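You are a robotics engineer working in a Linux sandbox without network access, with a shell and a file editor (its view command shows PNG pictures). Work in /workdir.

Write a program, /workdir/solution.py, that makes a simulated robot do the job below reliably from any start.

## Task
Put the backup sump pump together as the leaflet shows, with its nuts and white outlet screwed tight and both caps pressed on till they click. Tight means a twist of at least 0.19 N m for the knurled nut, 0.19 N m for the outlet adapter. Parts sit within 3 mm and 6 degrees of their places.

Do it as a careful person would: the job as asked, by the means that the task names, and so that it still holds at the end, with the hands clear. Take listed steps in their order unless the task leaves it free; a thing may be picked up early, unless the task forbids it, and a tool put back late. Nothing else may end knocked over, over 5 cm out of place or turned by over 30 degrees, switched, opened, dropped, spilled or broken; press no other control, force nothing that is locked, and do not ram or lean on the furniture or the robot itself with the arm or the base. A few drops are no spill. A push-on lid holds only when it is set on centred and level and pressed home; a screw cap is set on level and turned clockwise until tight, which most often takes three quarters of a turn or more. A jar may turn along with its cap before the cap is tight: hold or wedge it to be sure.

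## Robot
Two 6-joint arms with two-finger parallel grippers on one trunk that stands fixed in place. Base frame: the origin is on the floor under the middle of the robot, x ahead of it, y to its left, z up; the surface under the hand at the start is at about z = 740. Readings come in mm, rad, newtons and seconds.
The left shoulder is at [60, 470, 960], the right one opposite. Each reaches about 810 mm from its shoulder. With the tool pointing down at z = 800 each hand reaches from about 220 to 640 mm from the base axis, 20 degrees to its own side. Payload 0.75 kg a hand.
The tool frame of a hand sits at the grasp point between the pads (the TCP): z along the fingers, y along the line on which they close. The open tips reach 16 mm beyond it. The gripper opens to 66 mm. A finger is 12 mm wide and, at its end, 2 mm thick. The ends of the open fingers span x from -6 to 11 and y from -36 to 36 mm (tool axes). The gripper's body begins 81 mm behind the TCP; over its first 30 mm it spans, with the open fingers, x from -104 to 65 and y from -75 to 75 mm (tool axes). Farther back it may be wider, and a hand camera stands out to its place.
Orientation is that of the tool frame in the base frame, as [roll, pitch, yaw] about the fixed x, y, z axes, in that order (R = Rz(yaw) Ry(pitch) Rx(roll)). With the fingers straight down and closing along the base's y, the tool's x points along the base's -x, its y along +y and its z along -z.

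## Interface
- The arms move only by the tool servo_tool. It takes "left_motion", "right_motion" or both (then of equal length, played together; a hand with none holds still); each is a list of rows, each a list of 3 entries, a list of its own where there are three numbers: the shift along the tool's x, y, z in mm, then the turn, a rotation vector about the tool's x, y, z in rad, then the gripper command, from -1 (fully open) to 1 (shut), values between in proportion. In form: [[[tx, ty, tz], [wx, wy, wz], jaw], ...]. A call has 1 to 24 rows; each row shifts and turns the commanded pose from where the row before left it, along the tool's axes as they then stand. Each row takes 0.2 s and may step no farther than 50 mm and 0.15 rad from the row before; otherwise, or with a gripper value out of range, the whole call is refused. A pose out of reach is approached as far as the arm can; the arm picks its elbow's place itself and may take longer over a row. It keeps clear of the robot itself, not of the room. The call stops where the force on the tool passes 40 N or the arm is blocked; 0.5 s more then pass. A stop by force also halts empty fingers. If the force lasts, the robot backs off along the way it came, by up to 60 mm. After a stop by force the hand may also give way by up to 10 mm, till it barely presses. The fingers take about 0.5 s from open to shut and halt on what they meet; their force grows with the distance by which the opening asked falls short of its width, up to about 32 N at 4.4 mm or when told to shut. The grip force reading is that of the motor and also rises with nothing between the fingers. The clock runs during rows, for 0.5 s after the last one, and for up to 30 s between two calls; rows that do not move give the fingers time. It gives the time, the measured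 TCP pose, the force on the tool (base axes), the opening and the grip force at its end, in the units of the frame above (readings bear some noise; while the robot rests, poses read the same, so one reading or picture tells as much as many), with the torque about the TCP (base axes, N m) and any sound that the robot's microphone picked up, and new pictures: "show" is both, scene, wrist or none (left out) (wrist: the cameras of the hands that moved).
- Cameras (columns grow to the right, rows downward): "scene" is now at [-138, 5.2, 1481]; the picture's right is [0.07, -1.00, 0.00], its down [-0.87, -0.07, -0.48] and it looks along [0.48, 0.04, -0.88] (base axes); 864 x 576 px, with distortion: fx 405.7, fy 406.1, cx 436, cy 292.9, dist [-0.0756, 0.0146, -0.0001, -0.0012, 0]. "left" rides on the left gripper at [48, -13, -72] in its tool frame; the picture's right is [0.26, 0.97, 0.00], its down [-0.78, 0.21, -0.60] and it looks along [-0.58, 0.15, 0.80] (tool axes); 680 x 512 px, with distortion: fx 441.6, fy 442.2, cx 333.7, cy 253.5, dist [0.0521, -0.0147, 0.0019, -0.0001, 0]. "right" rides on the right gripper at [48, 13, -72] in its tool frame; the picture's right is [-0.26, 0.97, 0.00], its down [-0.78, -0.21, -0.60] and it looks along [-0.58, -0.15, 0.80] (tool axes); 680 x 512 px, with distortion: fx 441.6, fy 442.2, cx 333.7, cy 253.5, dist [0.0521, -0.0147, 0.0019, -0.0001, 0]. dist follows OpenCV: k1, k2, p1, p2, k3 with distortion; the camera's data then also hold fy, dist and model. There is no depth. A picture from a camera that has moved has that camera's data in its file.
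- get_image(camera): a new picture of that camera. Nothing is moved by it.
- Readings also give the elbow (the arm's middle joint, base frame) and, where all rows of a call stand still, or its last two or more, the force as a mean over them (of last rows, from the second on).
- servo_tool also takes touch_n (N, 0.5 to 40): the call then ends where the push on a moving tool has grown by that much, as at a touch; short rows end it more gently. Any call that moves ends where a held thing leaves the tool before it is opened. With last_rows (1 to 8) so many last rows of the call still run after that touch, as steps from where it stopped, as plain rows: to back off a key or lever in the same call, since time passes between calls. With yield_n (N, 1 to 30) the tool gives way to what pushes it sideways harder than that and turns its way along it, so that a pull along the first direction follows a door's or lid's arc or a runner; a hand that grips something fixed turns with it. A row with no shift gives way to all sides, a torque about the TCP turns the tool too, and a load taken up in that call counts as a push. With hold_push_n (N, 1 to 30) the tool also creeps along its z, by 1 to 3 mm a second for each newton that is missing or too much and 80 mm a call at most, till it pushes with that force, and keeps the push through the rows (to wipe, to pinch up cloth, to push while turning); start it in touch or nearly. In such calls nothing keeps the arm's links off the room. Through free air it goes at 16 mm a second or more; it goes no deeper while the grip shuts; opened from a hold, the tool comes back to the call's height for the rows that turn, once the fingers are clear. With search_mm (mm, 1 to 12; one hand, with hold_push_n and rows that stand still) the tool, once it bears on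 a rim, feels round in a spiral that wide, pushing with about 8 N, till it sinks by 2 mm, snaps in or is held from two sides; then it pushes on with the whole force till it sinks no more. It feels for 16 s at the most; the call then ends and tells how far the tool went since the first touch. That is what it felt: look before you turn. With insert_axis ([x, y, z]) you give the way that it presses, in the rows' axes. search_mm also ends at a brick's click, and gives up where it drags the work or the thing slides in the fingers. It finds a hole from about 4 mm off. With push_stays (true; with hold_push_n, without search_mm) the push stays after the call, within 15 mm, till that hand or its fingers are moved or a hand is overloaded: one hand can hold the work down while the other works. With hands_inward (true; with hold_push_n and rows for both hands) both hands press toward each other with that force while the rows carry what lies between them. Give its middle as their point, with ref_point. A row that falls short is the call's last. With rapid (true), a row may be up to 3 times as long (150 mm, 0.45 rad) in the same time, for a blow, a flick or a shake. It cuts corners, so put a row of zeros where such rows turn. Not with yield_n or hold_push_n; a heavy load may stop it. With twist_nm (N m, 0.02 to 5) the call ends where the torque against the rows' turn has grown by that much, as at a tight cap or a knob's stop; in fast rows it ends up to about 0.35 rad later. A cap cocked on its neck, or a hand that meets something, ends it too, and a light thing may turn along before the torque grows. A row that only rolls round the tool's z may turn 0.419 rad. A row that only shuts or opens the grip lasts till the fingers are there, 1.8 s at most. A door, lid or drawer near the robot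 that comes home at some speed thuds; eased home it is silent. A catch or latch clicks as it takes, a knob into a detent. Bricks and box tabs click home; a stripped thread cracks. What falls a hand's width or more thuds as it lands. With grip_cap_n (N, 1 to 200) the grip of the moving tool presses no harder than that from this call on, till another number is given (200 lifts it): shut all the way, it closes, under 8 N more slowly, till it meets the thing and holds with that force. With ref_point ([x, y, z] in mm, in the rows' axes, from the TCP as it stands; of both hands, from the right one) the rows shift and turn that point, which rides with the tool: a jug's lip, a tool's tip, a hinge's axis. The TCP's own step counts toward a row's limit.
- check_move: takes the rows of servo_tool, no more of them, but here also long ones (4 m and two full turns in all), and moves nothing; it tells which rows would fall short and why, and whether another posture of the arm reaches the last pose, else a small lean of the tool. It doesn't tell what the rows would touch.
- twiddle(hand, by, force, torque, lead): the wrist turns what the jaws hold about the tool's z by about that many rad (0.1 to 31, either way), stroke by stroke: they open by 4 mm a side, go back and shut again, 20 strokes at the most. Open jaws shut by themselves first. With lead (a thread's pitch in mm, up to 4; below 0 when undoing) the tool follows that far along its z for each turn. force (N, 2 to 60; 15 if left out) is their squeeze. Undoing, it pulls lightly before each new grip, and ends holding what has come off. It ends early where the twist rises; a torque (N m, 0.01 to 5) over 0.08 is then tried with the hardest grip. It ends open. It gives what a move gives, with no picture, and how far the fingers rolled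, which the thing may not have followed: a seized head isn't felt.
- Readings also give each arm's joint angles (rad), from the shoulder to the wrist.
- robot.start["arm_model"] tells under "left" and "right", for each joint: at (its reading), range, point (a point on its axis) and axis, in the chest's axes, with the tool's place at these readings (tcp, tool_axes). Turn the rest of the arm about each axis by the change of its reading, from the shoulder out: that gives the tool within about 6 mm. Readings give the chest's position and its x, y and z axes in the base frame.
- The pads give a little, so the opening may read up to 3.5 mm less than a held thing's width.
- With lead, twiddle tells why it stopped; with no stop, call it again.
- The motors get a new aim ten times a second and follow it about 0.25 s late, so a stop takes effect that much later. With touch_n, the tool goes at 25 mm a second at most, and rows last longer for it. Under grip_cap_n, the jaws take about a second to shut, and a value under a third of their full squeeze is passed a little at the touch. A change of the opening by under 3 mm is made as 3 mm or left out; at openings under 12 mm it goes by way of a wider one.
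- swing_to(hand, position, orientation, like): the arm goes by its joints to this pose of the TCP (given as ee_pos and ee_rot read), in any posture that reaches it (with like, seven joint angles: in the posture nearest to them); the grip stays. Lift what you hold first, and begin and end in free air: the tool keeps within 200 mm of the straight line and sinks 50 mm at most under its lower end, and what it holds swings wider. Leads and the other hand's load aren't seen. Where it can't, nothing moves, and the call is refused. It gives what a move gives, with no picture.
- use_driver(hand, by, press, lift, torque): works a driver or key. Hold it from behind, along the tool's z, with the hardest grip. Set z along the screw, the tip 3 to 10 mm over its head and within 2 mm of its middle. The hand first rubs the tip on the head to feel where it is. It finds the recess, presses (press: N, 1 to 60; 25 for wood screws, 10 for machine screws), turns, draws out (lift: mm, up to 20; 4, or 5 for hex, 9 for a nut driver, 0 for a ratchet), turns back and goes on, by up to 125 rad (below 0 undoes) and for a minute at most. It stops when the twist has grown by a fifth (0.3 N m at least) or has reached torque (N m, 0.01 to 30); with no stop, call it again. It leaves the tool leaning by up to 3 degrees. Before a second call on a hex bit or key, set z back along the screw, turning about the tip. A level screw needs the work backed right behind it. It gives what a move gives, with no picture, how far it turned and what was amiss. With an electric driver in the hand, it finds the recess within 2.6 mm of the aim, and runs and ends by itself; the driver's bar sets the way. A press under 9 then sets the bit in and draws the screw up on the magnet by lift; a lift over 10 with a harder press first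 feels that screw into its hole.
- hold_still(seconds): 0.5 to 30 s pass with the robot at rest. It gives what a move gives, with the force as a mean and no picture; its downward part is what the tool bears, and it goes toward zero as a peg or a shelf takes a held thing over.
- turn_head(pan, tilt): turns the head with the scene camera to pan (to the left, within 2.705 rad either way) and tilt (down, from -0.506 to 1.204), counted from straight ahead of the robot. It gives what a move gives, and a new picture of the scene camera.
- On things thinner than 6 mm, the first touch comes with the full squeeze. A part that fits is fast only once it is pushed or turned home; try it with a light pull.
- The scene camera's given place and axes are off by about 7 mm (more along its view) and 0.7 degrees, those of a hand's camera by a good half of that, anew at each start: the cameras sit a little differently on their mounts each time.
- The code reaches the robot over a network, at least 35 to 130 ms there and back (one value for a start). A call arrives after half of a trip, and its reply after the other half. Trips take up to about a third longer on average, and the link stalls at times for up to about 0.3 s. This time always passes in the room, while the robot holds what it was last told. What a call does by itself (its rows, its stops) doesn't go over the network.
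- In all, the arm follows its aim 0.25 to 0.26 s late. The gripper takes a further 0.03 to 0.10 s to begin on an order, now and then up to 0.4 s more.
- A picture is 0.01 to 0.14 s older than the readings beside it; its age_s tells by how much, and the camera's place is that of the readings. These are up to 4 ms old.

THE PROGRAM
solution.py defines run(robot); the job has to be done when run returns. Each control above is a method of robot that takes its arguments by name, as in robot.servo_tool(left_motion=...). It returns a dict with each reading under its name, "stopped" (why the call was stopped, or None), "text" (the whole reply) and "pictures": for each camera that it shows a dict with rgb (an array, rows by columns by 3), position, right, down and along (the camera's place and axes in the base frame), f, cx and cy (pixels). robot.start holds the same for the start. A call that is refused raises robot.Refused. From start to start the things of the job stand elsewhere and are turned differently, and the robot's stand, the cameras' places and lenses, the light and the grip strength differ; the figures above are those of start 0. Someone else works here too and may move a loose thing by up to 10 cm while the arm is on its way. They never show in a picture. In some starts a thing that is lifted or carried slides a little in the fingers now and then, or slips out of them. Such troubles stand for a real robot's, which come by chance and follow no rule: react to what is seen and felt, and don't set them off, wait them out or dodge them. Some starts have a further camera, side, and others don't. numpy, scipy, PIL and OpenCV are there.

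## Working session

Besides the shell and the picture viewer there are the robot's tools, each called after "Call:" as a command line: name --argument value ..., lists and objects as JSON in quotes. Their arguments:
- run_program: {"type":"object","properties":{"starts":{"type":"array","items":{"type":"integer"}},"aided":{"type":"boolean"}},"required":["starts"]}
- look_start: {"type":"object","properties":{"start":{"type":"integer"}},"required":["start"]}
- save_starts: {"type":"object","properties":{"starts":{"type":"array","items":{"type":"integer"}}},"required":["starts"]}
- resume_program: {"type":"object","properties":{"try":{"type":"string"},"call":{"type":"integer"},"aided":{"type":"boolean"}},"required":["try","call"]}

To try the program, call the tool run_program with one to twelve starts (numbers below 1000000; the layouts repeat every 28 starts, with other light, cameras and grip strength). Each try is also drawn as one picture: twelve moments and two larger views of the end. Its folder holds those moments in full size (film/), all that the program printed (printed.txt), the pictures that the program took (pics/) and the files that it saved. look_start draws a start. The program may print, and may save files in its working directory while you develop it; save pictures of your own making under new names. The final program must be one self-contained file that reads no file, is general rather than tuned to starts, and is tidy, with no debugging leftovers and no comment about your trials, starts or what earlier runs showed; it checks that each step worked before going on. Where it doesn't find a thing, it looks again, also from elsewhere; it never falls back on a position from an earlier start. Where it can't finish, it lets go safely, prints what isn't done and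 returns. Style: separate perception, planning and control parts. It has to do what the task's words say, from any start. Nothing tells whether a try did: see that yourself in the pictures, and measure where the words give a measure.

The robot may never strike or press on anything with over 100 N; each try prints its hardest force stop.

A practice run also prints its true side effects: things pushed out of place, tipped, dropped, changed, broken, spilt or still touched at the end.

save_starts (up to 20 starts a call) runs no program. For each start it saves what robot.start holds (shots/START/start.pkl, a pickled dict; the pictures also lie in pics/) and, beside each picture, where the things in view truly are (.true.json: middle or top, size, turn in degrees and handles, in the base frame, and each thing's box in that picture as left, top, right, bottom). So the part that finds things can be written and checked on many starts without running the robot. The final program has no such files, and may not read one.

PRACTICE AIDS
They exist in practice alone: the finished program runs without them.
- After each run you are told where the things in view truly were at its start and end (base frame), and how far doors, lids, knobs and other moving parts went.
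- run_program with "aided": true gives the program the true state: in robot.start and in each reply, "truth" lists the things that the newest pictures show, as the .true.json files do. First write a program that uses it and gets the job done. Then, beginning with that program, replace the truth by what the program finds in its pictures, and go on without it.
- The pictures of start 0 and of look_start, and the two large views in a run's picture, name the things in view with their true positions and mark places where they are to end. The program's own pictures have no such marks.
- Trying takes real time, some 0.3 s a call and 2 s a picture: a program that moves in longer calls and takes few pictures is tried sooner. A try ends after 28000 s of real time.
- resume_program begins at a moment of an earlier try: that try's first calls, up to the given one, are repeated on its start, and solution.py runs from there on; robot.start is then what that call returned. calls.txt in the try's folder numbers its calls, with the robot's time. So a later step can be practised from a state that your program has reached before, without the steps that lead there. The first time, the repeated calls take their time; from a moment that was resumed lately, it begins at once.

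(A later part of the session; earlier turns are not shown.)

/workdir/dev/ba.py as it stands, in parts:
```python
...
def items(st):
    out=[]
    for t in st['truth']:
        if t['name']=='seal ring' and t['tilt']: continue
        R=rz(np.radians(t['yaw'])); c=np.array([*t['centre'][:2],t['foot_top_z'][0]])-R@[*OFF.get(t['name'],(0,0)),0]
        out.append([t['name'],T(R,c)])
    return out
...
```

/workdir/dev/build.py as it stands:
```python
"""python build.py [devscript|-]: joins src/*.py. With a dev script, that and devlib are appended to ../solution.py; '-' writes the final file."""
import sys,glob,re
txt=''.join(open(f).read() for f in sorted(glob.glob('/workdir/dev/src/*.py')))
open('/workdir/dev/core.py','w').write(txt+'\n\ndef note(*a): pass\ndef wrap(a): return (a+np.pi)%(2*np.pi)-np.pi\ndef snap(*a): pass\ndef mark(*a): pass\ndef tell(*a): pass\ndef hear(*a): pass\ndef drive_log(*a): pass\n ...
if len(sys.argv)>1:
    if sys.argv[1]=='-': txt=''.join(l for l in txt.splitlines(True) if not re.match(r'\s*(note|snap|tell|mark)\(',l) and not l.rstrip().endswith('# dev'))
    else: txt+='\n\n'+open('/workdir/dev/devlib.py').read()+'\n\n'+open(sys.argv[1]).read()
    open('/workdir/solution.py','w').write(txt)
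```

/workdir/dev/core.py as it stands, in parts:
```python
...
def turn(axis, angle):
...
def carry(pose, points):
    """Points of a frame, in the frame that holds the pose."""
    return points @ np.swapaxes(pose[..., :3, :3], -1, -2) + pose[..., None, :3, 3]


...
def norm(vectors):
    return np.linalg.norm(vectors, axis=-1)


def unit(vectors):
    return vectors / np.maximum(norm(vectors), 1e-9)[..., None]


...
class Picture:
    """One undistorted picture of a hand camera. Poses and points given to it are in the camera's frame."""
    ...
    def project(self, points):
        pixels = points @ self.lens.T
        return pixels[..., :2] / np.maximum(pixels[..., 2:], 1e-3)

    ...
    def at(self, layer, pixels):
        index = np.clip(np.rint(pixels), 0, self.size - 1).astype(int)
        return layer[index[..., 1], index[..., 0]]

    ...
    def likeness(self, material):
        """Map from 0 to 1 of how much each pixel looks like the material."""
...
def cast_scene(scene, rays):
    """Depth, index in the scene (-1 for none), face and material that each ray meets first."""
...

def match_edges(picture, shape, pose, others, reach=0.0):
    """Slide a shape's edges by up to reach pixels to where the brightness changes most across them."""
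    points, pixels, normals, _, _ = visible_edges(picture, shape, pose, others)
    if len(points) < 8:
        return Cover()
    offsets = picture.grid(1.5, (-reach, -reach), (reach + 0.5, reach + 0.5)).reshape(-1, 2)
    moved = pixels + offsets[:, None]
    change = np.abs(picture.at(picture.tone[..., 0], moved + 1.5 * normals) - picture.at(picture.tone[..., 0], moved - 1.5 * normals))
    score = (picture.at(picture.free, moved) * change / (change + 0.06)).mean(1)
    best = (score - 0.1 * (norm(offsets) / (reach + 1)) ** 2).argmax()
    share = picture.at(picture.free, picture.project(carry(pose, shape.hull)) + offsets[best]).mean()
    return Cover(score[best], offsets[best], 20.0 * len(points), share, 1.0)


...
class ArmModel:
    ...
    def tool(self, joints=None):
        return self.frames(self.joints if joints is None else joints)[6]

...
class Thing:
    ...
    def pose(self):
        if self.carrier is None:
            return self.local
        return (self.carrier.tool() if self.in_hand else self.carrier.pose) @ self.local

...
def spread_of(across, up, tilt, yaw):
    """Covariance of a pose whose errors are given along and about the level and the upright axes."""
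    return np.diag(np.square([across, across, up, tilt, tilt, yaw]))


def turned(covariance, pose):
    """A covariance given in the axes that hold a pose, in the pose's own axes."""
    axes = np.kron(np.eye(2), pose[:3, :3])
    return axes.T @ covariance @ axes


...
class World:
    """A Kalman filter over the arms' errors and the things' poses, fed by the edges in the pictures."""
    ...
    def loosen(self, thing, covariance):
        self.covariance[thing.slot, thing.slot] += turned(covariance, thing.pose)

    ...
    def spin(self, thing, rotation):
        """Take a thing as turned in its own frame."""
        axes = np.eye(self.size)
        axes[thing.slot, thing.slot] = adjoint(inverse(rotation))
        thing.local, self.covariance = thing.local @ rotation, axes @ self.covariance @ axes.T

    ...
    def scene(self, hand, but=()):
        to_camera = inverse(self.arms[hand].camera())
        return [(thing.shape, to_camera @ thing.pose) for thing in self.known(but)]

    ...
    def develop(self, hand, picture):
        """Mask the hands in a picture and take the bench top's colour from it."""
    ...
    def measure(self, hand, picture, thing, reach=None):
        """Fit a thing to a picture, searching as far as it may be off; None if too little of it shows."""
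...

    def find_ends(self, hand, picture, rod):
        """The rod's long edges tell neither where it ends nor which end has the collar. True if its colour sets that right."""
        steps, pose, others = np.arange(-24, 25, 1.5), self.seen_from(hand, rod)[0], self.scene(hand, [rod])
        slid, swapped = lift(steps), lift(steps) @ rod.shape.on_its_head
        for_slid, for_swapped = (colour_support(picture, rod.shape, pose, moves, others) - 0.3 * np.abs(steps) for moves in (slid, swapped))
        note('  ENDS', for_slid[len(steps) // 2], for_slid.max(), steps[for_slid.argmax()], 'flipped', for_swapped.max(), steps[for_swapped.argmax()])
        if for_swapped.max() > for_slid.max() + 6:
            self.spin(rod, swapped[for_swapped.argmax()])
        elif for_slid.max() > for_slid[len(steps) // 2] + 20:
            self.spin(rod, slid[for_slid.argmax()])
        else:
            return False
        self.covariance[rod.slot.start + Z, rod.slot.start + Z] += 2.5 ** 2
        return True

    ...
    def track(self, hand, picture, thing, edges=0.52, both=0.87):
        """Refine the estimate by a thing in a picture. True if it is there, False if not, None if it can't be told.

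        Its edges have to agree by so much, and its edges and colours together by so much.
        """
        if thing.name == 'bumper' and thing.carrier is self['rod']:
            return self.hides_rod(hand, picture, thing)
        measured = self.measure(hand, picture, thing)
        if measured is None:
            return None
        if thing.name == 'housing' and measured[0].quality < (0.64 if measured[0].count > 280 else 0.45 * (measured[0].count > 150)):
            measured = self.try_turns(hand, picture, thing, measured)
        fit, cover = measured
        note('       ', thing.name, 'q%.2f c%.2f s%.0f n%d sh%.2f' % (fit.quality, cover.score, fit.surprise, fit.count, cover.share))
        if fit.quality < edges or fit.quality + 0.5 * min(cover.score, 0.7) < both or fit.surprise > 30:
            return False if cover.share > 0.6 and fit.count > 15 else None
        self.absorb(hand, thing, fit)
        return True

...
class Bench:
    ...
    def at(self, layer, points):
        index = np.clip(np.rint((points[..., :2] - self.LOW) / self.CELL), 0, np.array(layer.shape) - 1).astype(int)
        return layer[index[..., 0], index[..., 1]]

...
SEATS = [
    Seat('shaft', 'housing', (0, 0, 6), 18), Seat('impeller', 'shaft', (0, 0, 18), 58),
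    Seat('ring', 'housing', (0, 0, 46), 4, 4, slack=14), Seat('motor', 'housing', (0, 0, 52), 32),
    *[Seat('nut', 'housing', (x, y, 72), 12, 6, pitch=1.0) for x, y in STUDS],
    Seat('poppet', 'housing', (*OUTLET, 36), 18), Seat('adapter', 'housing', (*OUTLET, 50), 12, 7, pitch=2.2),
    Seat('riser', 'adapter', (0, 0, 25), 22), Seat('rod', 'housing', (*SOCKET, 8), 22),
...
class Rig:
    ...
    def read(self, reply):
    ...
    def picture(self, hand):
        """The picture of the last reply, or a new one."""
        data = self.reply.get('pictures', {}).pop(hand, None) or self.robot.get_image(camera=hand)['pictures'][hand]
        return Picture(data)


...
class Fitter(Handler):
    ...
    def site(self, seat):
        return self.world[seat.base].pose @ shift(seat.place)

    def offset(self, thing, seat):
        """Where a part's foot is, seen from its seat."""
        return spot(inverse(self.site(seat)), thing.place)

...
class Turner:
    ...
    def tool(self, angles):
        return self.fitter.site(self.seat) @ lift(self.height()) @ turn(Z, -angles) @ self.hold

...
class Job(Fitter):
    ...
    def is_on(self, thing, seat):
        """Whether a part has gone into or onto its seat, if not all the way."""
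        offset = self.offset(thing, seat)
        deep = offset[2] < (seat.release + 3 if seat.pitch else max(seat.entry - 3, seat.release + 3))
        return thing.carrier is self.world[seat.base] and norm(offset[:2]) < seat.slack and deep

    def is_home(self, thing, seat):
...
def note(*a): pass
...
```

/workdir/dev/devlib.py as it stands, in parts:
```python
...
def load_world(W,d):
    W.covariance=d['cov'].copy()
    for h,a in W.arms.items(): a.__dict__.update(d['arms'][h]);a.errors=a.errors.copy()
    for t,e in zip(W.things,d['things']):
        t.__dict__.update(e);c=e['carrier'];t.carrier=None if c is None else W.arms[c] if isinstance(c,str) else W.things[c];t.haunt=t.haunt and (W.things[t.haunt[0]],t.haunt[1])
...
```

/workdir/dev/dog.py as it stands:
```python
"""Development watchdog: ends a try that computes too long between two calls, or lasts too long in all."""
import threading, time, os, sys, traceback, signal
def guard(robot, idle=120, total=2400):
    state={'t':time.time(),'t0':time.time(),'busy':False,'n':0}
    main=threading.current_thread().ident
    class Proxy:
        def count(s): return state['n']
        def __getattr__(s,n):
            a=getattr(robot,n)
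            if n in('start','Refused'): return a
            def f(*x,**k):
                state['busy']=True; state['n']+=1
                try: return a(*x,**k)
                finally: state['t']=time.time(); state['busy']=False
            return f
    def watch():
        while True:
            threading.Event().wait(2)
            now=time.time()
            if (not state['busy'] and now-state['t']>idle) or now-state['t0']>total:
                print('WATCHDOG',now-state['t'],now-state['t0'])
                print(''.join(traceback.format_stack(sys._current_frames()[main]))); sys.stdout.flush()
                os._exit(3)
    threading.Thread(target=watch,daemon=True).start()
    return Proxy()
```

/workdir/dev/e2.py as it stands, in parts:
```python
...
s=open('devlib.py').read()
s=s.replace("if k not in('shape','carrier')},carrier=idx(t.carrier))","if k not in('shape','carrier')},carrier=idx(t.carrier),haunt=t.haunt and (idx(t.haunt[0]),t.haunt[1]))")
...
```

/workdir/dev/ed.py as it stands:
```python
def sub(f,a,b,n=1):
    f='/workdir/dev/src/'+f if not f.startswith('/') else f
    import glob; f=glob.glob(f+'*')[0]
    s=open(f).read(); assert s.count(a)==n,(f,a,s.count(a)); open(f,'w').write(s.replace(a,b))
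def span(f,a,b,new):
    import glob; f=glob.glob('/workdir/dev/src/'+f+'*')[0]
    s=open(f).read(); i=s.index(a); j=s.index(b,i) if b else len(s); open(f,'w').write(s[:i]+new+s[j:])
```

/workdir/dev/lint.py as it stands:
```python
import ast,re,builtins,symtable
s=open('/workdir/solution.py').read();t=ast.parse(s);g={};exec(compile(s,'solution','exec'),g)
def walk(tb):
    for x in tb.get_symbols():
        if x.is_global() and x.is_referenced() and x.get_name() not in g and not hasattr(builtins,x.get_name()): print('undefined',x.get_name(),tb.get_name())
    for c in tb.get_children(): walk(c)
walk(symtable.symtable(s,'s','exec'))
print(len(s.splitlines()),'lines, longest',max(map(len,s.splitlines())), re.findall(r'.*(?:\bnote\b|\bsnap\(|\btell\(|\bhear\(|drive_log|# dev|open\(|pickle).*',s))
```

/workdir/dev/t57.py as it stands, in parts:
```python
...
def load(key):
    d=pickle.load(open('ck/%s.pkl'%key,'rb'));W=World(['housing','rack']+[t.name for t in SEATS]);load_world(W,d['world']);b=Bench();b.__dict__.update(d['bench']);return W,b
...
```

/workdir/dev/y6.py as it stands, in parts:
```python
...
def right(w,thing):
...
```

View /workdir/view/a.png

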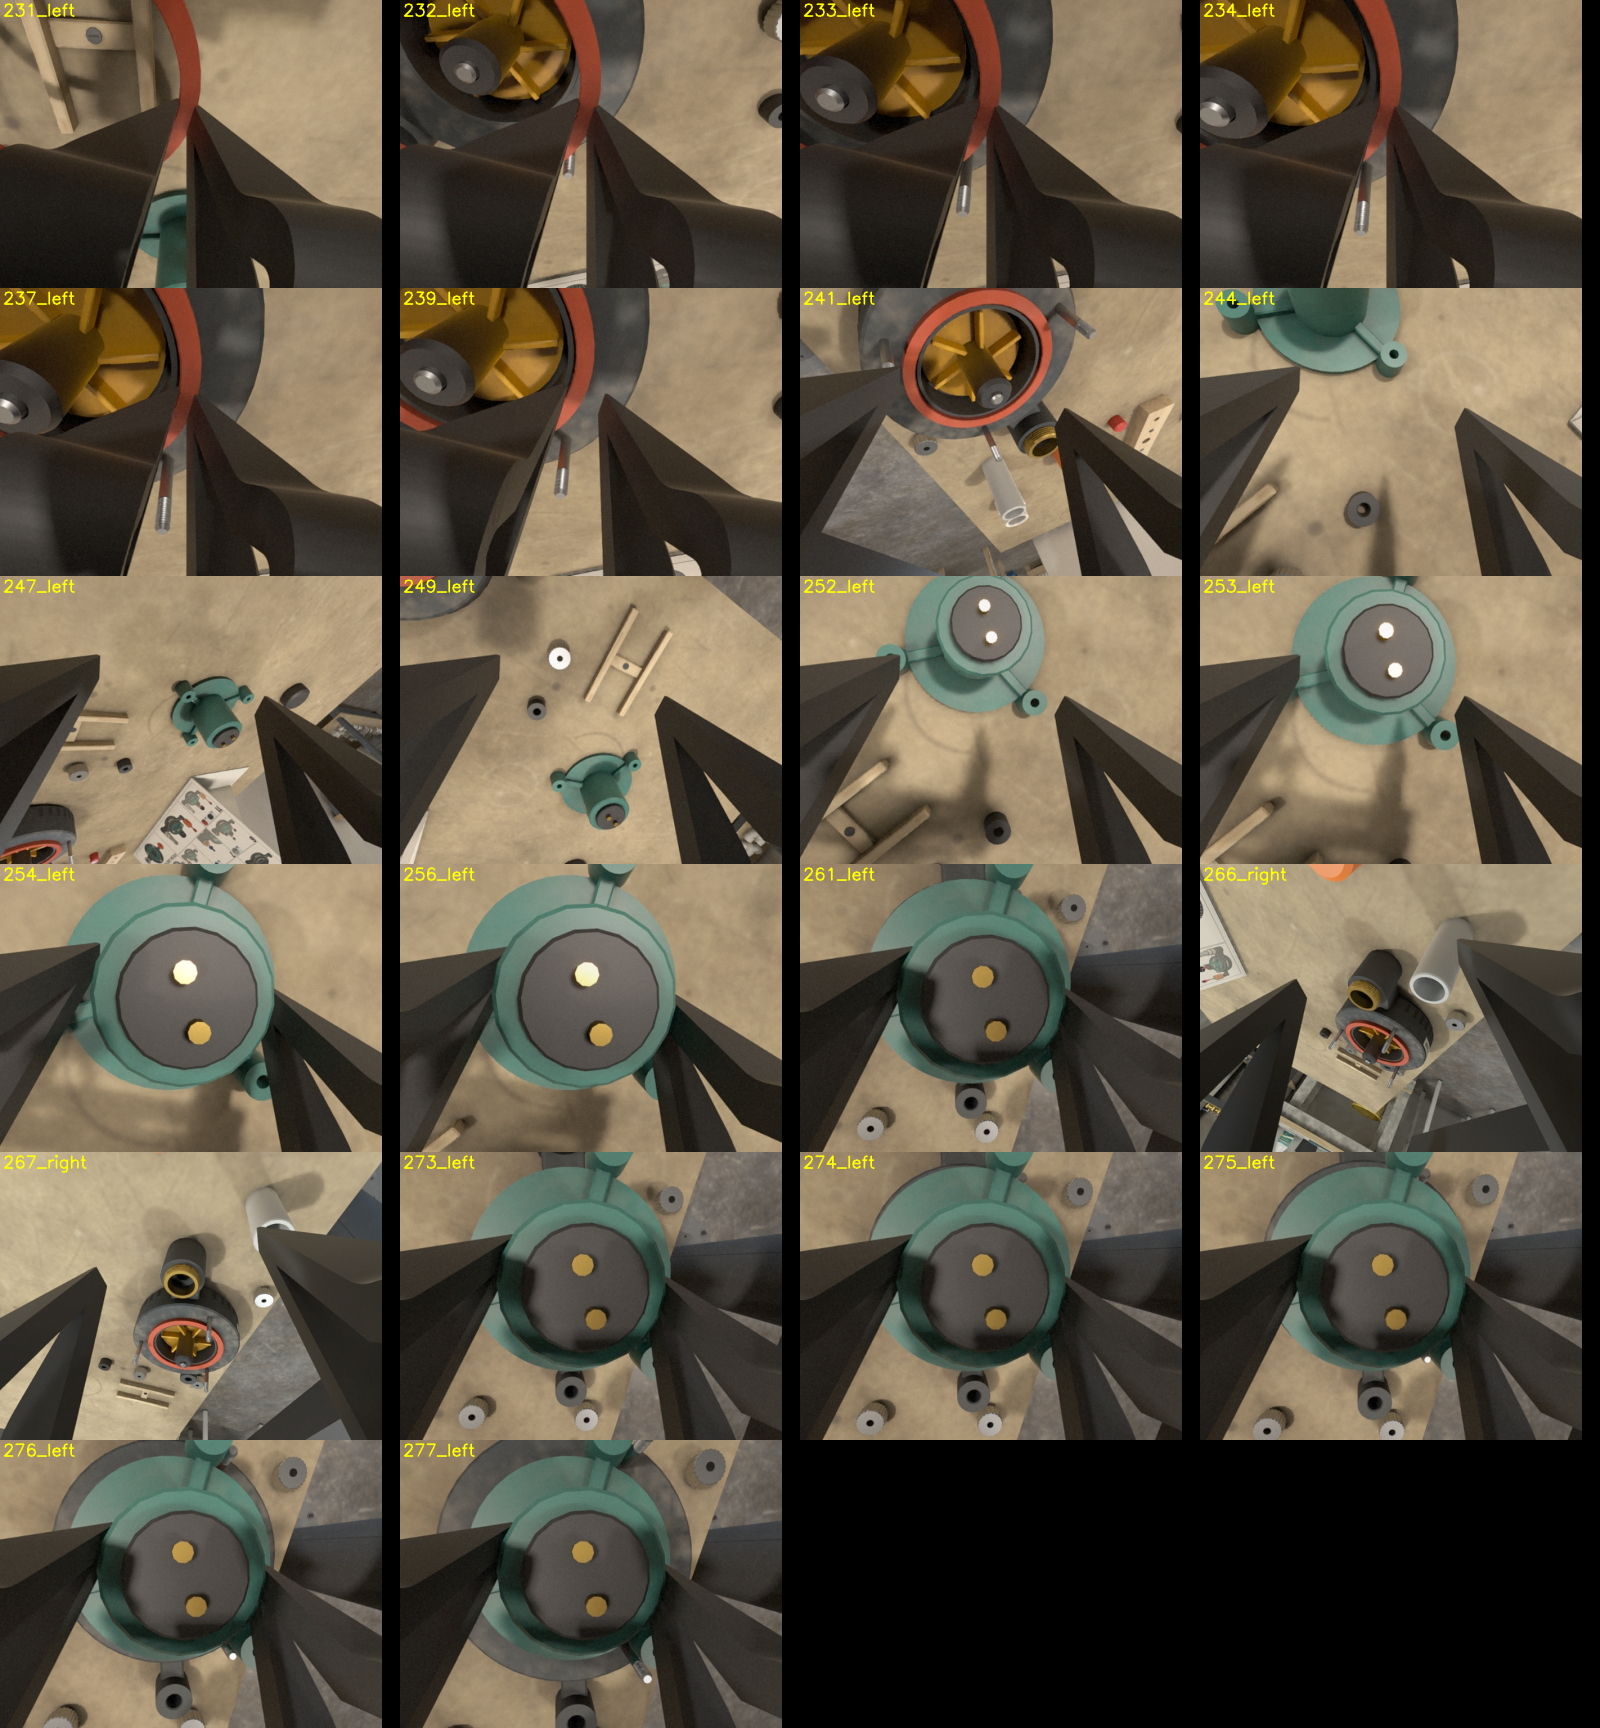

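```bash
cd /workdir/dev; cp -r src src_e_backup; cat > /tmp/e.py <<'EOF'
from ed import *
sub('30','''def match_edges(picture''','''def lug_support(picture, shape, pose, angles, others):
    """For each of these turns of the motor about its axis, by how many square mm the colour of its lugs speaks for it."""
    plane = np.stack(np.meshgrid(*[np.arange(-90, 90, 2.5)] * 2, [14]), -1).reshape(-1, 3)
    placed = carry(pose, plane[(norm(plane[:, :2]) > 50) & (norm(plane[:, :2]) < 90)])
    placed = placed[(placed[:, 2] > 20) & picture.at(picture.free, picture.project(placed))]
    placed = placed[cast_scene(others, unit(placed))[0] > norm(placed) - 25]
    evidence = 2.5 ** 2 * (picture.at(picture.likeness(shape.materials[0]), picture.project(placed)) - 0.4)
    return np.array([evidence @ np.isfinite(cast_scene([(shape, pose @ turn(Z, angle))], unit(placed))[0]) for angle in angles])


def match_edges(picture''')
sub('40','''    def find_ends(self''','''    def turn_by_lugs(self, hand, picture, motor, fit):
        """The motor's round body fits however it is turned. True if the colour of its lugs sets its turn right."""
        angles = np.radians(np.arange(-30, 31, 2.5))
        support = lug_support(picture, motor.shape, fit.pose, angles, self.scene(hand, [motor]))
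        note('  LUGS', np.degrees(angles[support.argmax()]), support.max() - support[len(angles) // 2], fit.quality)
        if support.max() < support[np.abs(angles) < 0.05].max() + 60:
            return False
        self.spin(motor, turn(Z, angles[support.argmax()]))
        self.loosen(motor, spread_of(0, 0, 0, 0.04))
        return True

    def find_ends(self''')
sub('40','''        fit, cover = measured
''','''        if thing.name == 'motor' and not thing.fixed and measured[0].quality > 0.4 and self.turn_by_lugs(hand, picture, thing, measured[0]):
            measured = self.measure(hand, picture, thing) or measured
        fit, cover = measured
''')
sub('80','''        return thing.carrier is self.world[seat.base] and norm(offset[:2]) < seat.slack and deep
''','''        square = thing.shape.round or thing.pose[:3, 0] @ self.site(seat)[:3, 0] > np.cos(0.09)
        return thing.carrier is self.world[seat.base] and norm(offset[:2]) < seat.slack and deep and square
''')
EOF
PYTHONPATH=. python /tmp/e.py; python build.py; cat > t67.py <<'EOF'
import sys,glob,pickle,re,time,cv2,numpy as np,core
from core import *
exec(open('devlib.py').read().split('def load_world')[1].split('def mark')[0].join(['def load_world','']))
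out=[];core.note=lambda *a: out.append(a[1:]) if a[0]=='  LUGS' else None
W=World(['housing','rack']+[s.name for s in SEATS])
for d in sys.argv[1:]:
    R=[];t0=time.time()
    for f in sorted(glob.glob(f'/workdir/runs/{d}/ov/*.pkl'))[10:]:
        h,data,dump,_=pickle.load(open(f,'rb'));load_world(W,dump);m=W['motor']
        if m.fixed: break
        if not m.known or norm(m.place-W.arms[h].tool()[:3,3])>200: continue
        p=W.develop(h,Picture(dict(data,rgb=cv2.imdecode(data['rgb'],1))));s=''
        for err in (0,13):
            load_world(W,dump);W.spin(m,turn(Z,np.radians(err)));out.clear();W.track(h,p,m)
            s+=' %5.1f/%3.0f/%.2f'%out[0] if out else '   -'
        R.append(f[-7:-4]+('H' if m.in_hand else 'S' if m.carrier else ' ')+s)
    print(d,'%.0fs'%(time.time()-t0));print('\n'.join(' | '.join(R[i:i+4]) for i in range(0,len(R),4)),flush=True)
EOF
export OMP_NUM_THREADS=1; (timeout 70 python t67.py 049_start14 049_start23 049_start25 049_start32 > /tmp/o1 2>&1 &  timeout 70 python t67.py 049_start46 049_start49 049_start52 049_start55 > /tmp/o2 2>&1; wait); cat /tmp/o1 /tmp/o2
```

```text
049_start14 7s
026    -   - | 027    -   - | 028    -   - | 053    0.0/  0/0.86 -12.5/160/0.52
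054    0.0/  0/0.77 -12.5/205/0.50 | 055    0.0/  0/0.76 -15.0/103/0.61 | 056    0.0/  0/0.72   - | 057    0.0/  0/0.64   -
058    0.0/  0/0.58   - | 059    0.0/  0/0.56 -12.5/161/0.40 | 060    0.0/  0/0.58 -12.5/111/0.51 | 061    0.0/  0/0.60   -
062    0.0/  0/0.89 -12.5/395/0.64 | 063    0.0/  0/0.85 -12.5/355/0.62 | 064    0.0/  0/0.75 -12.5/230/0.66 | 065H   0.0/  0/0.73 -12.5/218/0.52
066H   -   - | 067H   0.0/  0/0.78 -12.5/217/0.70 | 068H   0.0/  0/0.76 -12.5/213/0.71 | 069H   0.0/  0/0.77 -12.5/212/0.72
070H   0.0/  0/0.80 -12.5/141/0.71 | 071S   0.0/  0/0.90 -12.5/205/0.70
049_start23 6s
028    0.0/  0/0.66   - | 029    0.0/  0/0.95   - | 061    0.0/  0/0.73   - | 062    0.0/  0/0.80   -
063   -7.5/  0/0.77 -10.0/ 22/0.64 | 064    -   - | 070    0.0/  0/0.94 -12.5/561/0.55 | 071    0.0/  0/0.89 -12.5/544/0.60
072    0.0/  0/0.85 -12.5/171/0.78 | 073H   0.0/  0/0.84 -12.5/210/0.72 | 074H   0.0/  0/0.80 -12.5/233/0.71 | 075H   0.0/  0/0.79 -12.5/233/0.69
076H   0.0/  0/0.79 -12.5/233/0.71 | 077H   0.0/  0/0.79 -12.5/232/0.69 | 078H   0.0/  0/0.84 -12.5/181/0.73 | 079S   0.0/  0/0.95 -12.5/266/0.63
049_start25 6s
070    0.0/  0/0.77 -12.5/106/0.61 | 071    0.0/  0/0.85 -12.5/ 19/0.76 | 072  -30.0/  0/0.96 -30.0/  0/0.95 | 078    0.0/  0/0.87 -12.5/328/0.64
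079    0.0/  0/0.87 -12.5/334/0.62 | 080    0.0/  0/0.84 -12.5/391/0.56 | 081H   0.0/  0/0.86 -12.5/196/0.62 | 082H   0.0/  0/0.85 -12.5/182/0.61
083H   0.0/  0/0.85 -12.5/183/0.62 | 084H   0.0/  0/0.84 -12.5/185/0.60 | 085H   0.0/  0/0.84 -12.5/193/0.60 | 086H   0.0/  0/0.89 -12.5/141/0.59
087S   0.0/  0/0.87   -
049_start32 9s
027    0.0/  0/0.84 -12.5/246/0.41 | 036    0.0/  0/0.83 -12.5/ 59/0.73 | 037    0.0/  0/0.84 -12.5/505/0.42 | 038    0.0/  0/0.87 -12.5/470/0.52
071    0.0/  0/0.72   - | 072    0.0/  0/0.67   - | 073    0.0/  0/0.70   - | 074  -10.0/  0/0.84 -22.5/146/0.52
075    0.0/  0/0.63 -12.5/191/0.40 | 076    0.0/  0/0.60 -12.5/119/0.41 | 077    0.0/  0/0.56 -15.0/110/0.53 | 078    0.0/  0/0.76 -15.0/ 91/0.48
079    0.0/  0/0.63 -12.5/148/0.43 | 080    0.0/  0/0.92 -12.5/189/0.81 | 081    0.0/  0/0.93 -12.5/145/0.87 | 082    0.0/  0/0.88 -12.5/160/0.73
083H   0.0/  0/0.86 -12.5/161/0.70 | 084H   0.0/  0/0.87 -12.5/145/0.70 | 085H   0.0/  0/0.85 -12.5/146/0.67 | 086H   0.0/  0/0.83 -12.5/148/0.65
087H   0.0/  0/0.81 -15.0/152/0.65 | 088H   0.0/  0/0.84 -15.0/106/0.67 | 089S   0.0/  0/0.93 -12.5/ 49/0.80
049_start46 8s
033    0.0/  0/0.78   - | 034    0.0/  0/0.72 -12.5/255/0.44 | 043    0.0/  0/0.72   - | 081    0.0/  0/0.78 -12.5/468/0.48
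082    0.0/  0/0.54   - | 083    0.0/  0/0.61 -12.5/127/0.42 | 084    0.0/  0/0.81   - | 085    0.0/  0/0.76 -12.5/239/0.49
086    0.0/  0/0.67   - | 087    0.0/  0/0.66   - | 088    0.0/  0/0.61   - | 089    0.0/  0/0.69 -12.5/244/0.41
090    0.0/  0/0.87 -12.5/586/0.55 | 091    0.0/  0/0.88 -12.5/463/0.60 | 092    0.0/  0/0.87 -12.5/102/0.77 | 093H   0.0/  0/0.83 -12.5/134/0.73
094H   0.0/  0/0.79 -12.5/198/0.69 | 095H   0.0/  0/0.78 -12.5/197/0.68 | 096H   0.0/  0/0.81 -12.5/198/0.71 | 097H   0.0/  0/0.79 -12.5/199/0.72
098H   0.0/  0/0.85 -12.5/160/0.74 | 099S   0.0/  0/0.91 -12.5/385/0.60
049_start49 7s
062    0.0/  0/0.57   - | 063    0.0/  0/0.46   - | 064    -   - | 065    0.0/  0/0.57   -
074    0.0/  0/0.84 -12.5/307/0.53 | 075    0.0/  0/0.76 -12.5/185/0.48 | 076    0.0/  0/0.65   - | 077    0.0/  0/0.85 -12.5/121/0.50
085    0.0/  0/0.95 -12.5/207/0.74 | 086    0.0/  0/0.95 -12.5/146/0.77 | 087    0.0/  0/0.91 -12.5/206/0.71 | 088H   0.0/  0/0.90 -12.5/196/0.71
089H   0.0/  0/0.90 -12.5/192/0.71 | 090H   0.0/  0/0.91 -12.5/190/0.71 | 091H   0.0/  0/0.90 -12.5/183/0.74 | 092H   0.0/  0/0.90 -12.5/174/0.72
093H   0.0/  0/0.92 -12.5/118/0.75 | 094S   0.0/  0/0.95 -12.5/ 72/0.77
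049_start52 9s
026    0.0/  0/0.92 -12.5/116/0.67 | 027    0.0/  0/0.87 -12.5/252/0.45 | 028    0.0/  0/0.82 -12.5/143/0.47 | 047    0.0/  0/1.00 -12.5/ 55/0.67
048    0.0/  0/0.90 -12.5/242/0.59 | 050    0.0/  0/0.83 -12.5/361/0.52 | 051    0.0/  0/0.75 -12.5/195/0.54 | 052    0.0/  0/0.65   -
053    0.0/  0/0.83 -12.5/189/0.48 | 054    0.0/  0/0.75 -12.5/171/0.49 | 055    0.0/  0/0.68 -12.5/ 78/0.44 | 056    0.0/  0/0.60 -15.0/ 60/0.52
057    0.0/  0/0.61 -15.0/ 58/0.49 | 058    0.0/  0/0.64 -12.5/ 57/0.47 | 059    0.0/  0/0.89 -12.5/604/0.56 | 060    0.0/  0/0.85 -12.5/560/0.57
061    0.0/  0/0.82 -12.5/246/0.54 | 062H   0.0/  0/0.83 -12.5/218/0.56 | 063H   0.0/  0/0.84 -12.5/229/0.57 | 064H   0.0/  0/0.85 -12.5/222/0.59
065H   0.0/  0/0.85 -12.5/221/0.58 | 066H   0.0/  0/0.85 -12.5/225/0.63 | 067H   0.0/  0/0.89 -12.5/202/0.59 | 068S   0.0/  0/0.92 -12.5/366/0.61
049_start55 6s
040    -   - | 050    2.5/  2/0.92 -12.5/  0/0.93 | 051    0.0/  0/0.66 -15.0/  0/0.66 | 052   -2.5/  0/0.49 -15.0/  0/0.55
053  -10.0/  0/0.95 -20.0/  0/0.99 | 059    0.0/  0/0.84 -12.5/423/0.59 | 060    0.0/  0/0.88 -12.5/317/0.64 | 061    0.0/  0/0.89 -12.5/288/0.63
062H   0.0/  0/0.87 -10.0/200/0.68 | 063H   0.0/  0/0.84 -12.5/241/0.67 | 064H   0.0/  0/0.85 -12.5/233/0.68 | 065H   0.0/  0/0.87 -12.5/233/0.67
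066H   0.0/  0/0.87 -12.5/227/0.68 | 067H   0.0/  0/0.92 -12.5/174/0.64 | 068S   0.0/  0/0.90 -12.5/383/0.58
```

```bash
cd /workdir/dev; python build.py -; python lint.py; cp ../solution.py final_f.py; python -c "import ast;ast.parse(open('/workdir/solution.py').read())"; grep -n "note(\|# dev\|snap(\|tell(" ../solution.py
```

```text
undefined hand top
undefined side top
undefined x top
undefined y top
undefined radius top
undefined name top
2942 lines, longest 140 ['        """Move the open fingers towards a part. If the arm is held back, note the posture and do not push on."""']
```

Call:
run_program --starts '[1051,1052,1053,1054,1055,1056]'

```text
start 1051: the program ran to its end; ended at 1545 s after 633 calls; force stops 0; side effects: none; picture: runs/066_start1051/film.png
truly, at the start (base frame, mm): pump housing middle [524.0, 87.0, 782.0], turned -89.0 degrees; impeller shaft middle [640.0, -145.0, 782.0], turned -90.0 degrees; impeller middle [491.0, 508.0, 766.0], turned -109.0 degrees; seal ring middle [463.0, 337.0, 750.0], turned -87.0 degrees; pump motor middle [627.0, 351.0, 776.0], turned -173.0 degrees; check poppet middle [403.0, -218.0, 759.0], turned -140.0 degrees; riser pipe middle [564.0, -121.0, 780.0], turned 162.0 degrees; float rod middle [640.0, -265.0, 811.0], turned -90.0 degrees; float bumper middle [368.0, -99.0, 747.0], turned -87.0 degrees; float middle [695.0, -347.0, 765.0], turned 4.0 degrees; knurled nut middle [410.0, 135.0, 748.0], turned 164.0 degrees; knurled nut middle [341.0, 189.0, 748.0], turned 25.0 degrees; knurled nut middle [350.0, 87.0, 748.0], turned 116.0 degrees; terminal cap middle [639.0, 511.0, 750.0], turned 113.0 degrees; outlet adapter middle [480.0, -321.0, 763.0], turned -148.0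 degrees; float stop middle [530.0, -192.0, 749.0], turned -31.0 degrees
truly, at the end (base frame, mm): pump housing middle [474.0, 125.0, 782.0], turned -86.0 degrees; impeller shaft middle [473.0, 131.0, 784.0], turned -11.0 degrees; impeller middle [473.0, 131.0, 790.0], turned -178.0 degrees; seal ring middle [474.0, 132.0, 789.0], turned -116.0 degrees; pump motor middle [484.0, 131.0, 828.0], turned -86.0 degrees; check poppet middle [480.0, 13.0, 795.0], turned -46.0 degrees; riser pipe middle [481.0, 13.0, 855.0], turned -156.0 degrees; float rod middle [466.0, 247.0, 815.0], turned 58.0 degrees; float bumper middle [466.0, 247.0, 777.0], turned -158.0 degrees; float middle [467.0, 247.0, 809.0], turned 16.0 degrees; knurled nut middle [445.0, 73.0, 820.0], turned 101.0 degrees; knurled nut middle [438.0, 184.0, 820.0], turned 22.0 degrees; knurled nut middle [537.0, 135.0, 820.0], turned 89.0 degrees; terminal cap middle [474.0, 130.0, 864.0], turned 125.0 degrees; outlet adapter middle [481.0, 13.0, 814.0], turned -29.0 degrees; float stop middle [466.0, 247.0, 882.0], turned 33.0 degrees
Setback: the ring is not on its seat.
The nut withstands 0.33 N m.
The nut withstands 0.33 N m.
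The nut withstands 0.36 N m.
The nut withstands 0.39 N m.
The nut withstands 0.37 N m.
The nut withstands 0.35 N m.
The adapter withstands 0.39 N m.
The pump is together; 2 clicks were heard.

start 1052: the program ran to its end; ended at 1917 s after 821 calls; force stops 5, the hardest at 40 N; side effects: none; picture: runs/066_start1052/film.png
truly, at the start (base frame, mm): pump housing middle [582.0, -51.0, 782.0], turned -99.0 degrees; impeller shaft middle [640.0, -245.0, 782.0], turned -90.0 degrees; impeller middle [443.0, 420.0, 766.0], turned 129.0 degrees; seal ring middle [425.0, 235.0, 755.0], turned -90.0 degrees; pump motor middle [587.0, 216.0, 776.0], turned -30.0 degrees; check poppet middle [603.0, -333.0, 759.0], turned 164.0 degrees; riser pipe middle [558.0, -232.0, 780.0], turned -10.0 degrees; float rod middle [640.0, -365.0, 811.0], turned -90.0 degrees; float bumper middle [502.0, -456.0, 747.0], turned 137.0 degrees; float middle [463.0, -371.0, 765.0], turned -134.0 degrees; knurled nut middle [440.0, -194.0, 748.0], turned -151.0 degrees; knurled nut middle [368.0, 123.0, 748.0], turned -60.0 degrees; knurled nut middle [404.0, -25.0, 748.0], turned 133.0 degrees; terminal cap middle [769.0, 342.0, 750.0], turned 82.0 degrees; outlet adapter middle [630.0, -498.0, 763.0], turned 10.0 degrees; float stop middle [455.0, -27.0, 749.0], turned -133.0 degrees
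truly, at the end (base frame, mm): pump housing middle [379.0, 14.0, 782.0], turned -88.0 degrees; impeller shaft middle [378.0, 20.0, 784.0], turned -60.0 degrees; impeller middle [378.0, 20.0, 790.0], turned 61.0 degrees; seal ring middle [378.0, 19.0, 789.0], turned -91.0 degrees; pump motor middle [389.0, 21.0, 828.0], turned -88.0 degrees; check poppet middle [383.0, -98.0, 795.0], turned -140.0 degrees; riser pipe middle [383.0, -98.0, 855.0], turned -21.0 degrees; float rod middle [374.0, 136.0, 815.0], turned -67.0 degrees; float bumper middle [374.0, 136.0, 777.0], turned 41.0 degrees; float middle [374.0, 136.0, 809.0], turned -168.0 degrees; knurled nut middle [349.0, -36.0, 820.0], turned -130.0 degrees; knurled nut middle [345.0, 74.0, 820.0], turned -71.0 degrees; knurled nut middle [443.0, 22.0, 820.0], turned 121.0 degrees; terminal cap middle [379.0, 21.0, 864.0], turned 146.0 degrees; outlet adapter middle [383.0, -98.0, 814.0], turned 41.0 degrees; float stop middle [374.0, 136.0, 882.0], turned 3.0 degrees
Setback: the nut is not seen where it should be.
The nut withstands 0.33 N m.
The nut withstands 0.29 N m.
The nut withstands 0.32 N m.
The nut withstands 0.38 N m.
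The nut withstands 0.29 N m.
The nut withstands 0.29 N m.
The adapter withstands 0.33 N m.
The pump is together; 2 clicks were heard.

start 1053: the program ran to its end; ended at 1684 s after 695 calls; force stops 0; side effects: none; picture: runs/066_start1053/film.png
truly, at the start (base frame, mm): pump housing middle [509.0, 43.0, 782.0], turned -94.0 degrees; impeller shaft middle [640.0, -145.0, 782.0], turned -90.0 degrees; impeller middle [500.0, 493.0, 766.0], turned -170.0 degrees; seal ring middle [427.0, 303.0, 755.0], turned -89.0 degrees; pump motor middle [576.0, 290.0, 776.0], turned -93.0 degrees; check poppet middle [552.0, -392.0, 759.0], turned 60.0 degrees; riser pipe middle [343.0, -119.0, 780.0], turned 88.0 degrees; float rod middle [640.0, -265.0, 811.0], turned -90.0 degrees; float bumper middle [738.0, -273.0, 747.0], turned -38.0 degrees; float middle [652.0, -346.0, 765.0], turned 36.0 degrees; knurled nut middle [619.0, 401.0, 748.0], turned -111.0 degrees; knurled nut middle [558.0, -195.0, 748.0], turned -16.0 degrees; knurled nut middle [376.0, 206.0, 748.0], turned 116.0 degrees; terminal cap middle [406.0, 507.0, 750.0], turned 10.0 degrees; outlet adapter middle [480.0, -329.0, 763.0], turned 8.0 degrees; float stop middle [497.0, -263.0, 749.0], turned -159.0 degrees
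truly, at the end (base frame, mm): pump housing middle [432.0, 95.0, 782.0], turned -91.0 degrees; impeller shaft middle [432.0, 101.0, 784.0], turned -44.0 degrees; impeller middle [432.0, 101.0, 792.0], turned 156.0 degrees; seal ring middle [433.0, 100.0, 789.0], turned -109.0 degrees; pump motor middle [442.0, 101.0, 828.0], turned -90.0 degrees; check poppet middle [432.0, -17.0, 795.0], turned 103.0 degrees; riser pipe middle [431.0, -18.0, 855.0], turned 126.0 degrees; float rod middle [434.0, 217.0, 815.0], turned 70.0 degrees; float bumper middle [434.0, 217.0, 777.0], turned -129.0 degrees; float middle [433.0, 217.0, 809.0], turned 125.0 degrees; knurled nut middle [496.0, 100.0, 820.0], turned -166.0 degrees; knurled nut middle [400.0, 46.0, 820.0], turned 34.0 degrees; knurled nut middle [401.0, 156.0, 820.0], turned 162.0 degrees; terminal cap middle [432.0, 101.0, 864.0], turned -58.0 degrees; outlet adapter middle [431.0, -17.0, 814.0], turned 105.0 degrees; float stop middle [434.0, 217.0, 882.0], turned -99.0 degrees
The nut withstands 0.30 N m.
The nut withstands 0.35 N m.
The nut withstands 0.45 N m.
The nut withstands 0.36 N m.
The nut withstands 0.40 N m.
The nut withstands 0.39 N m.
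The adapter withstands 0.36 N m.
Setback: the rod is not seen where it should be.
The pump is together; 2 clicks were heard.

start 1054: the program ran to its end; ended at 1534 s after 623 calls; force stops 0; side effects: none; picture: runs/066_start1054/film.png
truly, at the start (base frame, mm): pump housing middle [503.0, 89.0, 782.0], turned -87.0 degrees; impeller shaft middle [590.0, -95.0, 782.0], turned -90.0 degrees; impeller middle [692.0, 542.0, 766.0], turned -80.0 degrees; seal ring middle [376.0, 385.0, 755.0], turned -92.0 degrees; pump motor middle [541.0, 353.0, 776.0], turned -56.0 degrees; check poppet middle [379.0, 36.0, 759.0], turned 55.0 degrees; riser pipe middle [406.0, -235.0, 780.0], turned -16.0 degrees; float rod middle [590.0, -215.0, 811.0], turned -90.0 degrees; float bumper middle [386.0, 152.0, 747.0], turned -59.0 degrees; float middle [712.0, -217.0, 765.0], turned 100.0 degrees; knurled nut middle [620.0, 167.0, 748.0], turned -62.0 degrees; knurled nut middle [351.0, 201.0, 748.0], turned 142.0 degrees; knurled nut middle [487.0, -206.0, 748.0], turned -20.0 degrees; terminal cap middle [557.0, 496.0, 750.0], turned -36.0 degrees; outlet adapter middle [534.0, -300.0, 763.0], turned 175.0 degrees; float stop middle [319.0, 55.0, 749.0], turned -128.0 degrees
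truly, at the end (base frame, mm): pump housing middle [446.0, 156.0, 782.0], turned -82.0 degrees; impeller shaft middle [445.0, 162.0, 784.0], turned 120.0 degrees; impeller middle [445.0, 162.0, 791.0], turned -82.0 degrees; seal ring middle [446.0, 162.0, 789.0], turned -154.0 degrees; pump motor middle [455.0, 163.0, 828.0], turned -82.0 degrees; check poppet middle [460.0, 46.0, 795.0], turned 63.0 degrees; riser pipe middle [461.0, 45.0, 855.0], turned 165.0 degrees; float rod middle [430.0, 277.0, 815.0], turned -28.0 degrees; float bumper middle [430.0, 277.0, 777.0], turned -6.0 degrees; float middle [430.0, 277.0, 809.0], turned -116.0 degrees; knurled nut middle [406.0, 213.0, 820.0], turned -133.0 degrees; knurled nut middle [508.0, 171.0, 820.0], turned 151.0 degrees; knurled nut middle [421.0, 103.0, 820.0], turned 87.0 degrees; terminal cap middle [445.0, 162.0, 864.0], turned -80.0 degrees; outlet adapter middle [461.0, 45.0, 814.0], turned 142.0 degrees; float stop middle [430.0, 277.0, 882.0], turned -84.0 degrees
Setback: the nut is not seen where it should be.
The nut withstands 0.33 N m.
The nut withstands 0.37 N m.
The nut withstands 0.31 N m.
The nut withstands 0.37 N m.
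The nut withstands 0.35 N m.
The nut withstands 0.30 N m.
The adapter withstands 0.42 N m.
The pump is together; 2 clicks were heard.

start 1055: the program ran to its end; ended at 1580 s after 656 calls; force stops 1, the hardest at 40 N; side effects: none; picture: runs/066_start1055/film.png
truly, at the start (base frame, mm): pump housing middle [501.0, 81.0, 782.0], turned -95.0 degrees; impeller shaft middle [590.0, -145.0, 782.0], turned -90.0 degrees; impeller middle [348.0, 470.0, 766.0], turned -54.0 degrees; seal ring middle [375.0, 335.0, 755.0], turned -90.0 degrees; pump motor middle [653.0, 397.0, 776.0], turned 148.0 degrees; check poppet middle [453.0, -257.0, 759.0], turned 25.0 degrees; riser pipe middle [620.0, -370.0, 780.0], turned 35.0 degrees; float rod middle [590.0, -265.0, 811.0], turned -90.0 degrees; float bumper middle [514.0, -101.0, 747.0], turned 83.0 degrees; float middle [479.0, -162.0, 765.0], turned -39.0 degrees; knurled nut middle [384.0, 236.0, 748.0], turned -95.0 degrees; knurled nut middle [379.0, -143.0, 748.0], turned 45.0 degrees; knurled nut middle [319.0, 205.0, 748.0], turned 90.0 degrees; terminal cap middle [497.0, 485.0, 750.0], turned 60.0 degrees; outlet adapter middle [710.0, -205.0, 763.0], turned -136.0 degrees; float stop middle [317.0, 45.0, 749.0], turned 54.0 degrees
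truly, at the end (base frame, mm): pump housing middle [427.0, 128.0, 782.0], turned -88.0 degrees; seal ring middle [428.0, 135.0, 789.0], turned -46.0 degrees; pump motor middle [438.0, 134.0, 828.0], turned -88.0 degrees; riser pipe middle [432.0, 16.0, 855.0], turned 108.0 degrees; float rod middle [422.0, 249.0, 815.0], turned -24.0 degrees; float middle [423.0, 250.0, 809.0], turned 8.0 degrees; knurled nut middle [397.0, 77.0, 820.0], turned -44.0 degrees; knurled nut middle [393.0, 188.0, 820.0], turned -34.0 degrees; knurled nut middle [491.0, 136.0, 820.0], turned 88.0 degrees; terminal cap middle [428.0, 133.0, 864.0], turned 2.0 degrees; outlet adapter middle [432.0, 16.0, 814.0], turned -145.0 degrees; float stop middle [422.0, 250.0, 882.0], turned 76.0 degrees
Setback: the ring is not in the hand.
Setback: the ring is not in the hand.
The nut withstands 0.33 N m.
The nut withstands 0.43 N m.
The nut withstands 0.32 N m.
The nut withstands 0.40 N m.
The nut withstands 0.30 N m.
The nut withstands 0.28 N m.
Setback: the right arm was held back on its way to the adapter.
The adapter withstands 0.32 N m.
The pump is together; 2 clicks were heard.

start 1056: the program ran to its end; ended at 1649 s after 655 calls; force stops 3, the hardest at 42 N; side effects: none; picture: runs/066_start1056/film.png
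truly, at the start (base frame, mm): pump housing middle [595.0, 56.0, 782.0], turned -94.0 degrees; impeller shaft middle [640.0, -145.0, 782.0], turned -90.0 degrees; impeller middle [537.0, 568.0, 766.0], turned -5.0 degrees; seal ring middle [425.0, 335.0, 755.0], turned -90.0 degrees; pump motor middle [591.0, 297.0, 776.0], turned -78.0 degrees; check poppet middle [726.0, -266.0, 759.0], turned 44.0 degrees; riser pipe middle [468.0, -239.0, 780.0], turned 109.0 degrees; float rod middle [640.0, -265.0, 811.0], turned -90.0 degrees; float bumper middle [579.0, -291.0, 747.0], turned 48.0 degrees; float middle [573.0, -375.0, 765.0], turned 164.0 degrees; knurled nut middle [372.0, 114.0, 748.0], turned 148.0 degrees; knurled nut middle [347.0, -127.0, 748.0], turned 133.0 degrees; knurled nut middle [367.0, 231.0, 748.0], turned -34.0 degrees; terminal cap middle [729.0, 344.0, 750.0], turned 44.0 degrees; outlet adapter middle [555.0, -196.0, 763.0], turned 62.0 degrees; float stop middle [360.0, -9.0, 749.0], turned -80.0 degrees
truly, at the end (base frame, mm): pump housing middle [461.0, 137.0, 782.0], turned -88.0 degrees; seal ring middle [462.0, 144.0, 789.0], turned -90.0 degrees; pump motor middle [471.0, 143.0, 828.0], turned -88.0 degrees; riser pipe middle [465.0, 26.0, 855.0], turned -17.0 degrees; float rod middle [456.0, 259.0, 815.0], turned 56.0 degrees; float middle [456.0, 259.0, 809.0], turned -134.0 degrees; knurled nut middle [525.0, 145.0, 820.0], turned 105.0 degrees; knurled nut middle [431.0, 86.0, 820.0], turned 173.0 degrees; knurled nut middle [427.0, 197.0, 820.0], turned -54.0 degrees; terminal cap middle [461.0, 143.0, 864.0], turned -106.0 degrees; outlet adapter middle [465.0, 25.0, 814.0], turned 28.0 degrees; float stop middle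 [456.0, 259.0, 882.0], turned -56.0 degrees
Setback: the motor is not seen where it should be.
The nut withstands 0.35 N m.
The nut withstands 0.32 N m.
The nut withstands 0.34 N m.
The nut withstands 0.32 N m.
The nut withstands 0.39 N m.
The nut withstands 0.32 N m.
The adapter withstands 0.41 N m.
The pump is together; 2 clicks were heard.
```

```bash
cd /workdir; cmp solution.py dev/final_f.py && cmp solution.py runs/066_start1056/solution.py && echo same file; grep -n "open(\|pickle\|truth\|/workdir" solution.py; cat > /tmp/chk.py <<'EOF'
import numpy as np
# housing (x,y,yaw), motor (x,y,z,yaw), nuts, adapter, riser, rod, float, cap, stop : true end poses as reported
D={
1046:((405,89,-72),(413,100,829,-59),[(464,114,820),(389,32,823),(355,137,822)],(439,-18,814),(439,-18,855),(367,205,815),(367,205,809),(405,95,865),(367,205,882)),
1048:((408,27,83),(398,21,828,83),[(432,-38,820),(344,29,820),(446,72,820)],(422,138,814),(422,138,855),(393,-94,816),(393,-94,809),(408,20,864),(393,-93,883)),
1049:((382,21,-47),(384,33,828,-47),[(392,-37,820),(316,44,820),(424,69,820)],(458,-61,814),(458,-61,855),(298,110,815),(298,110,809),(377,26,864),(298,110,882)),
1050:((422,74,-79),(430,82,828,-79),[(484,92,820),(400,19,820),(378,128,820)],(444,-36,814),(444,-36,855),(398,193,815),(398,193,809),(420,80,864),(398,193,882)),
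1051:((474,125,-86),(484,131,828,-86),[(445,73,820),(438,184,820),(537,135,820)],(481,13,814),(481,13,855),(466,247,815),(467,247,809),(474,130,864),(466,247,882)),
1052:((379,14,-88),(389,21,828,-88),[(349,-36,820),(345,74,820),(443,22,820)],(383,-98,814),(383,-98,855),(374,136,815),(374,136,809),(379,21,864),(374,136,882)),
1053:((432,95,-91),(442,101,828,-90),[(496,100,820),(400,46,820),(401,156,820)],(431,-17,814),(431,-18,855),(434,217,815),(433,217,809),(432,101,864),(434,217,882)),
1054:((446,156,-82),(455,163,828,-82),[(406,213,820),(508,171,820),(421,103,820)],(461,45,814),(461,45,855),(430,277,815),(430,277,809),(445,162,864),(430,277,882)),
1055:((427,128,-88),(438,134,828,-88),[(397,77,820),(393,188,820),(491,136,820)],(432,16,814),(432,16,855),(422,249,815),(423,250,809),(428,133,864),(422,250,882)),
1056:((461,137,-88),(471,143,828,-88),[(525,145,820),(431,86,820),(427,197,820)],(465,25,814),(465,26,855),(456,259,815),(456,259,809),(461,143,864),(456,259,882))}
for s,(h,m,n,*r) in D.items():
    a=np.radians(h[2]);R=np.array([[np.cos(a),-np.sin(a),0],[np.sin(a),np.cos(a),0],[0,0,1]]);o=np.array([h[0],h[1],0])-R@(6,0,0)
    e=lambda p,w:np.linalg.norm(R.T@(np.array(p[:3])-o)-w)
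    E=[e(m,(0,10.2,828))]+[min(e(p,(64*np.cos(t),64*np.sin(t),820)) for t in np.radians([90,210,330])) for p in n]
    E+=[e(p,w) for p,w in zip(r,[(118,0,814),(118,0,855),(-116,0,815),(-116,0,809),(0,0,864),(-116,0,882)])]
    print(s,'worst %.1f mm'%max(E),'motor turn',m[3]-h[2])
EOF
python /tmp/chk.py; ls runs/066_start1056/film
```

```text
same file
1046 worst 3.1 mm motor turn 13
1048 worst 1.5 mm motor turn 0
1049 worst 1.5 mm motor turn 0
1050 worst 1.0 mm motor turn 0
1051 worst 1.5 mm motor turn 0
1052 worst 1.0 mm motor turn 0
1053 worst 1.4 mm motor turn 1
1054 worst 1.0 mm motor turn 0
1055 worst 1.6 mm motor turn 0
1056 worst 0.9 mm motor turn 0
00_0s.png
01_49s.png
02_111s.png
03_159s.png
04_250s.png
05_389s.png
06_602s.png
07_788s.png
08_971s.png
09_1140s.png
10_1402s.png
11_1649s.png
```

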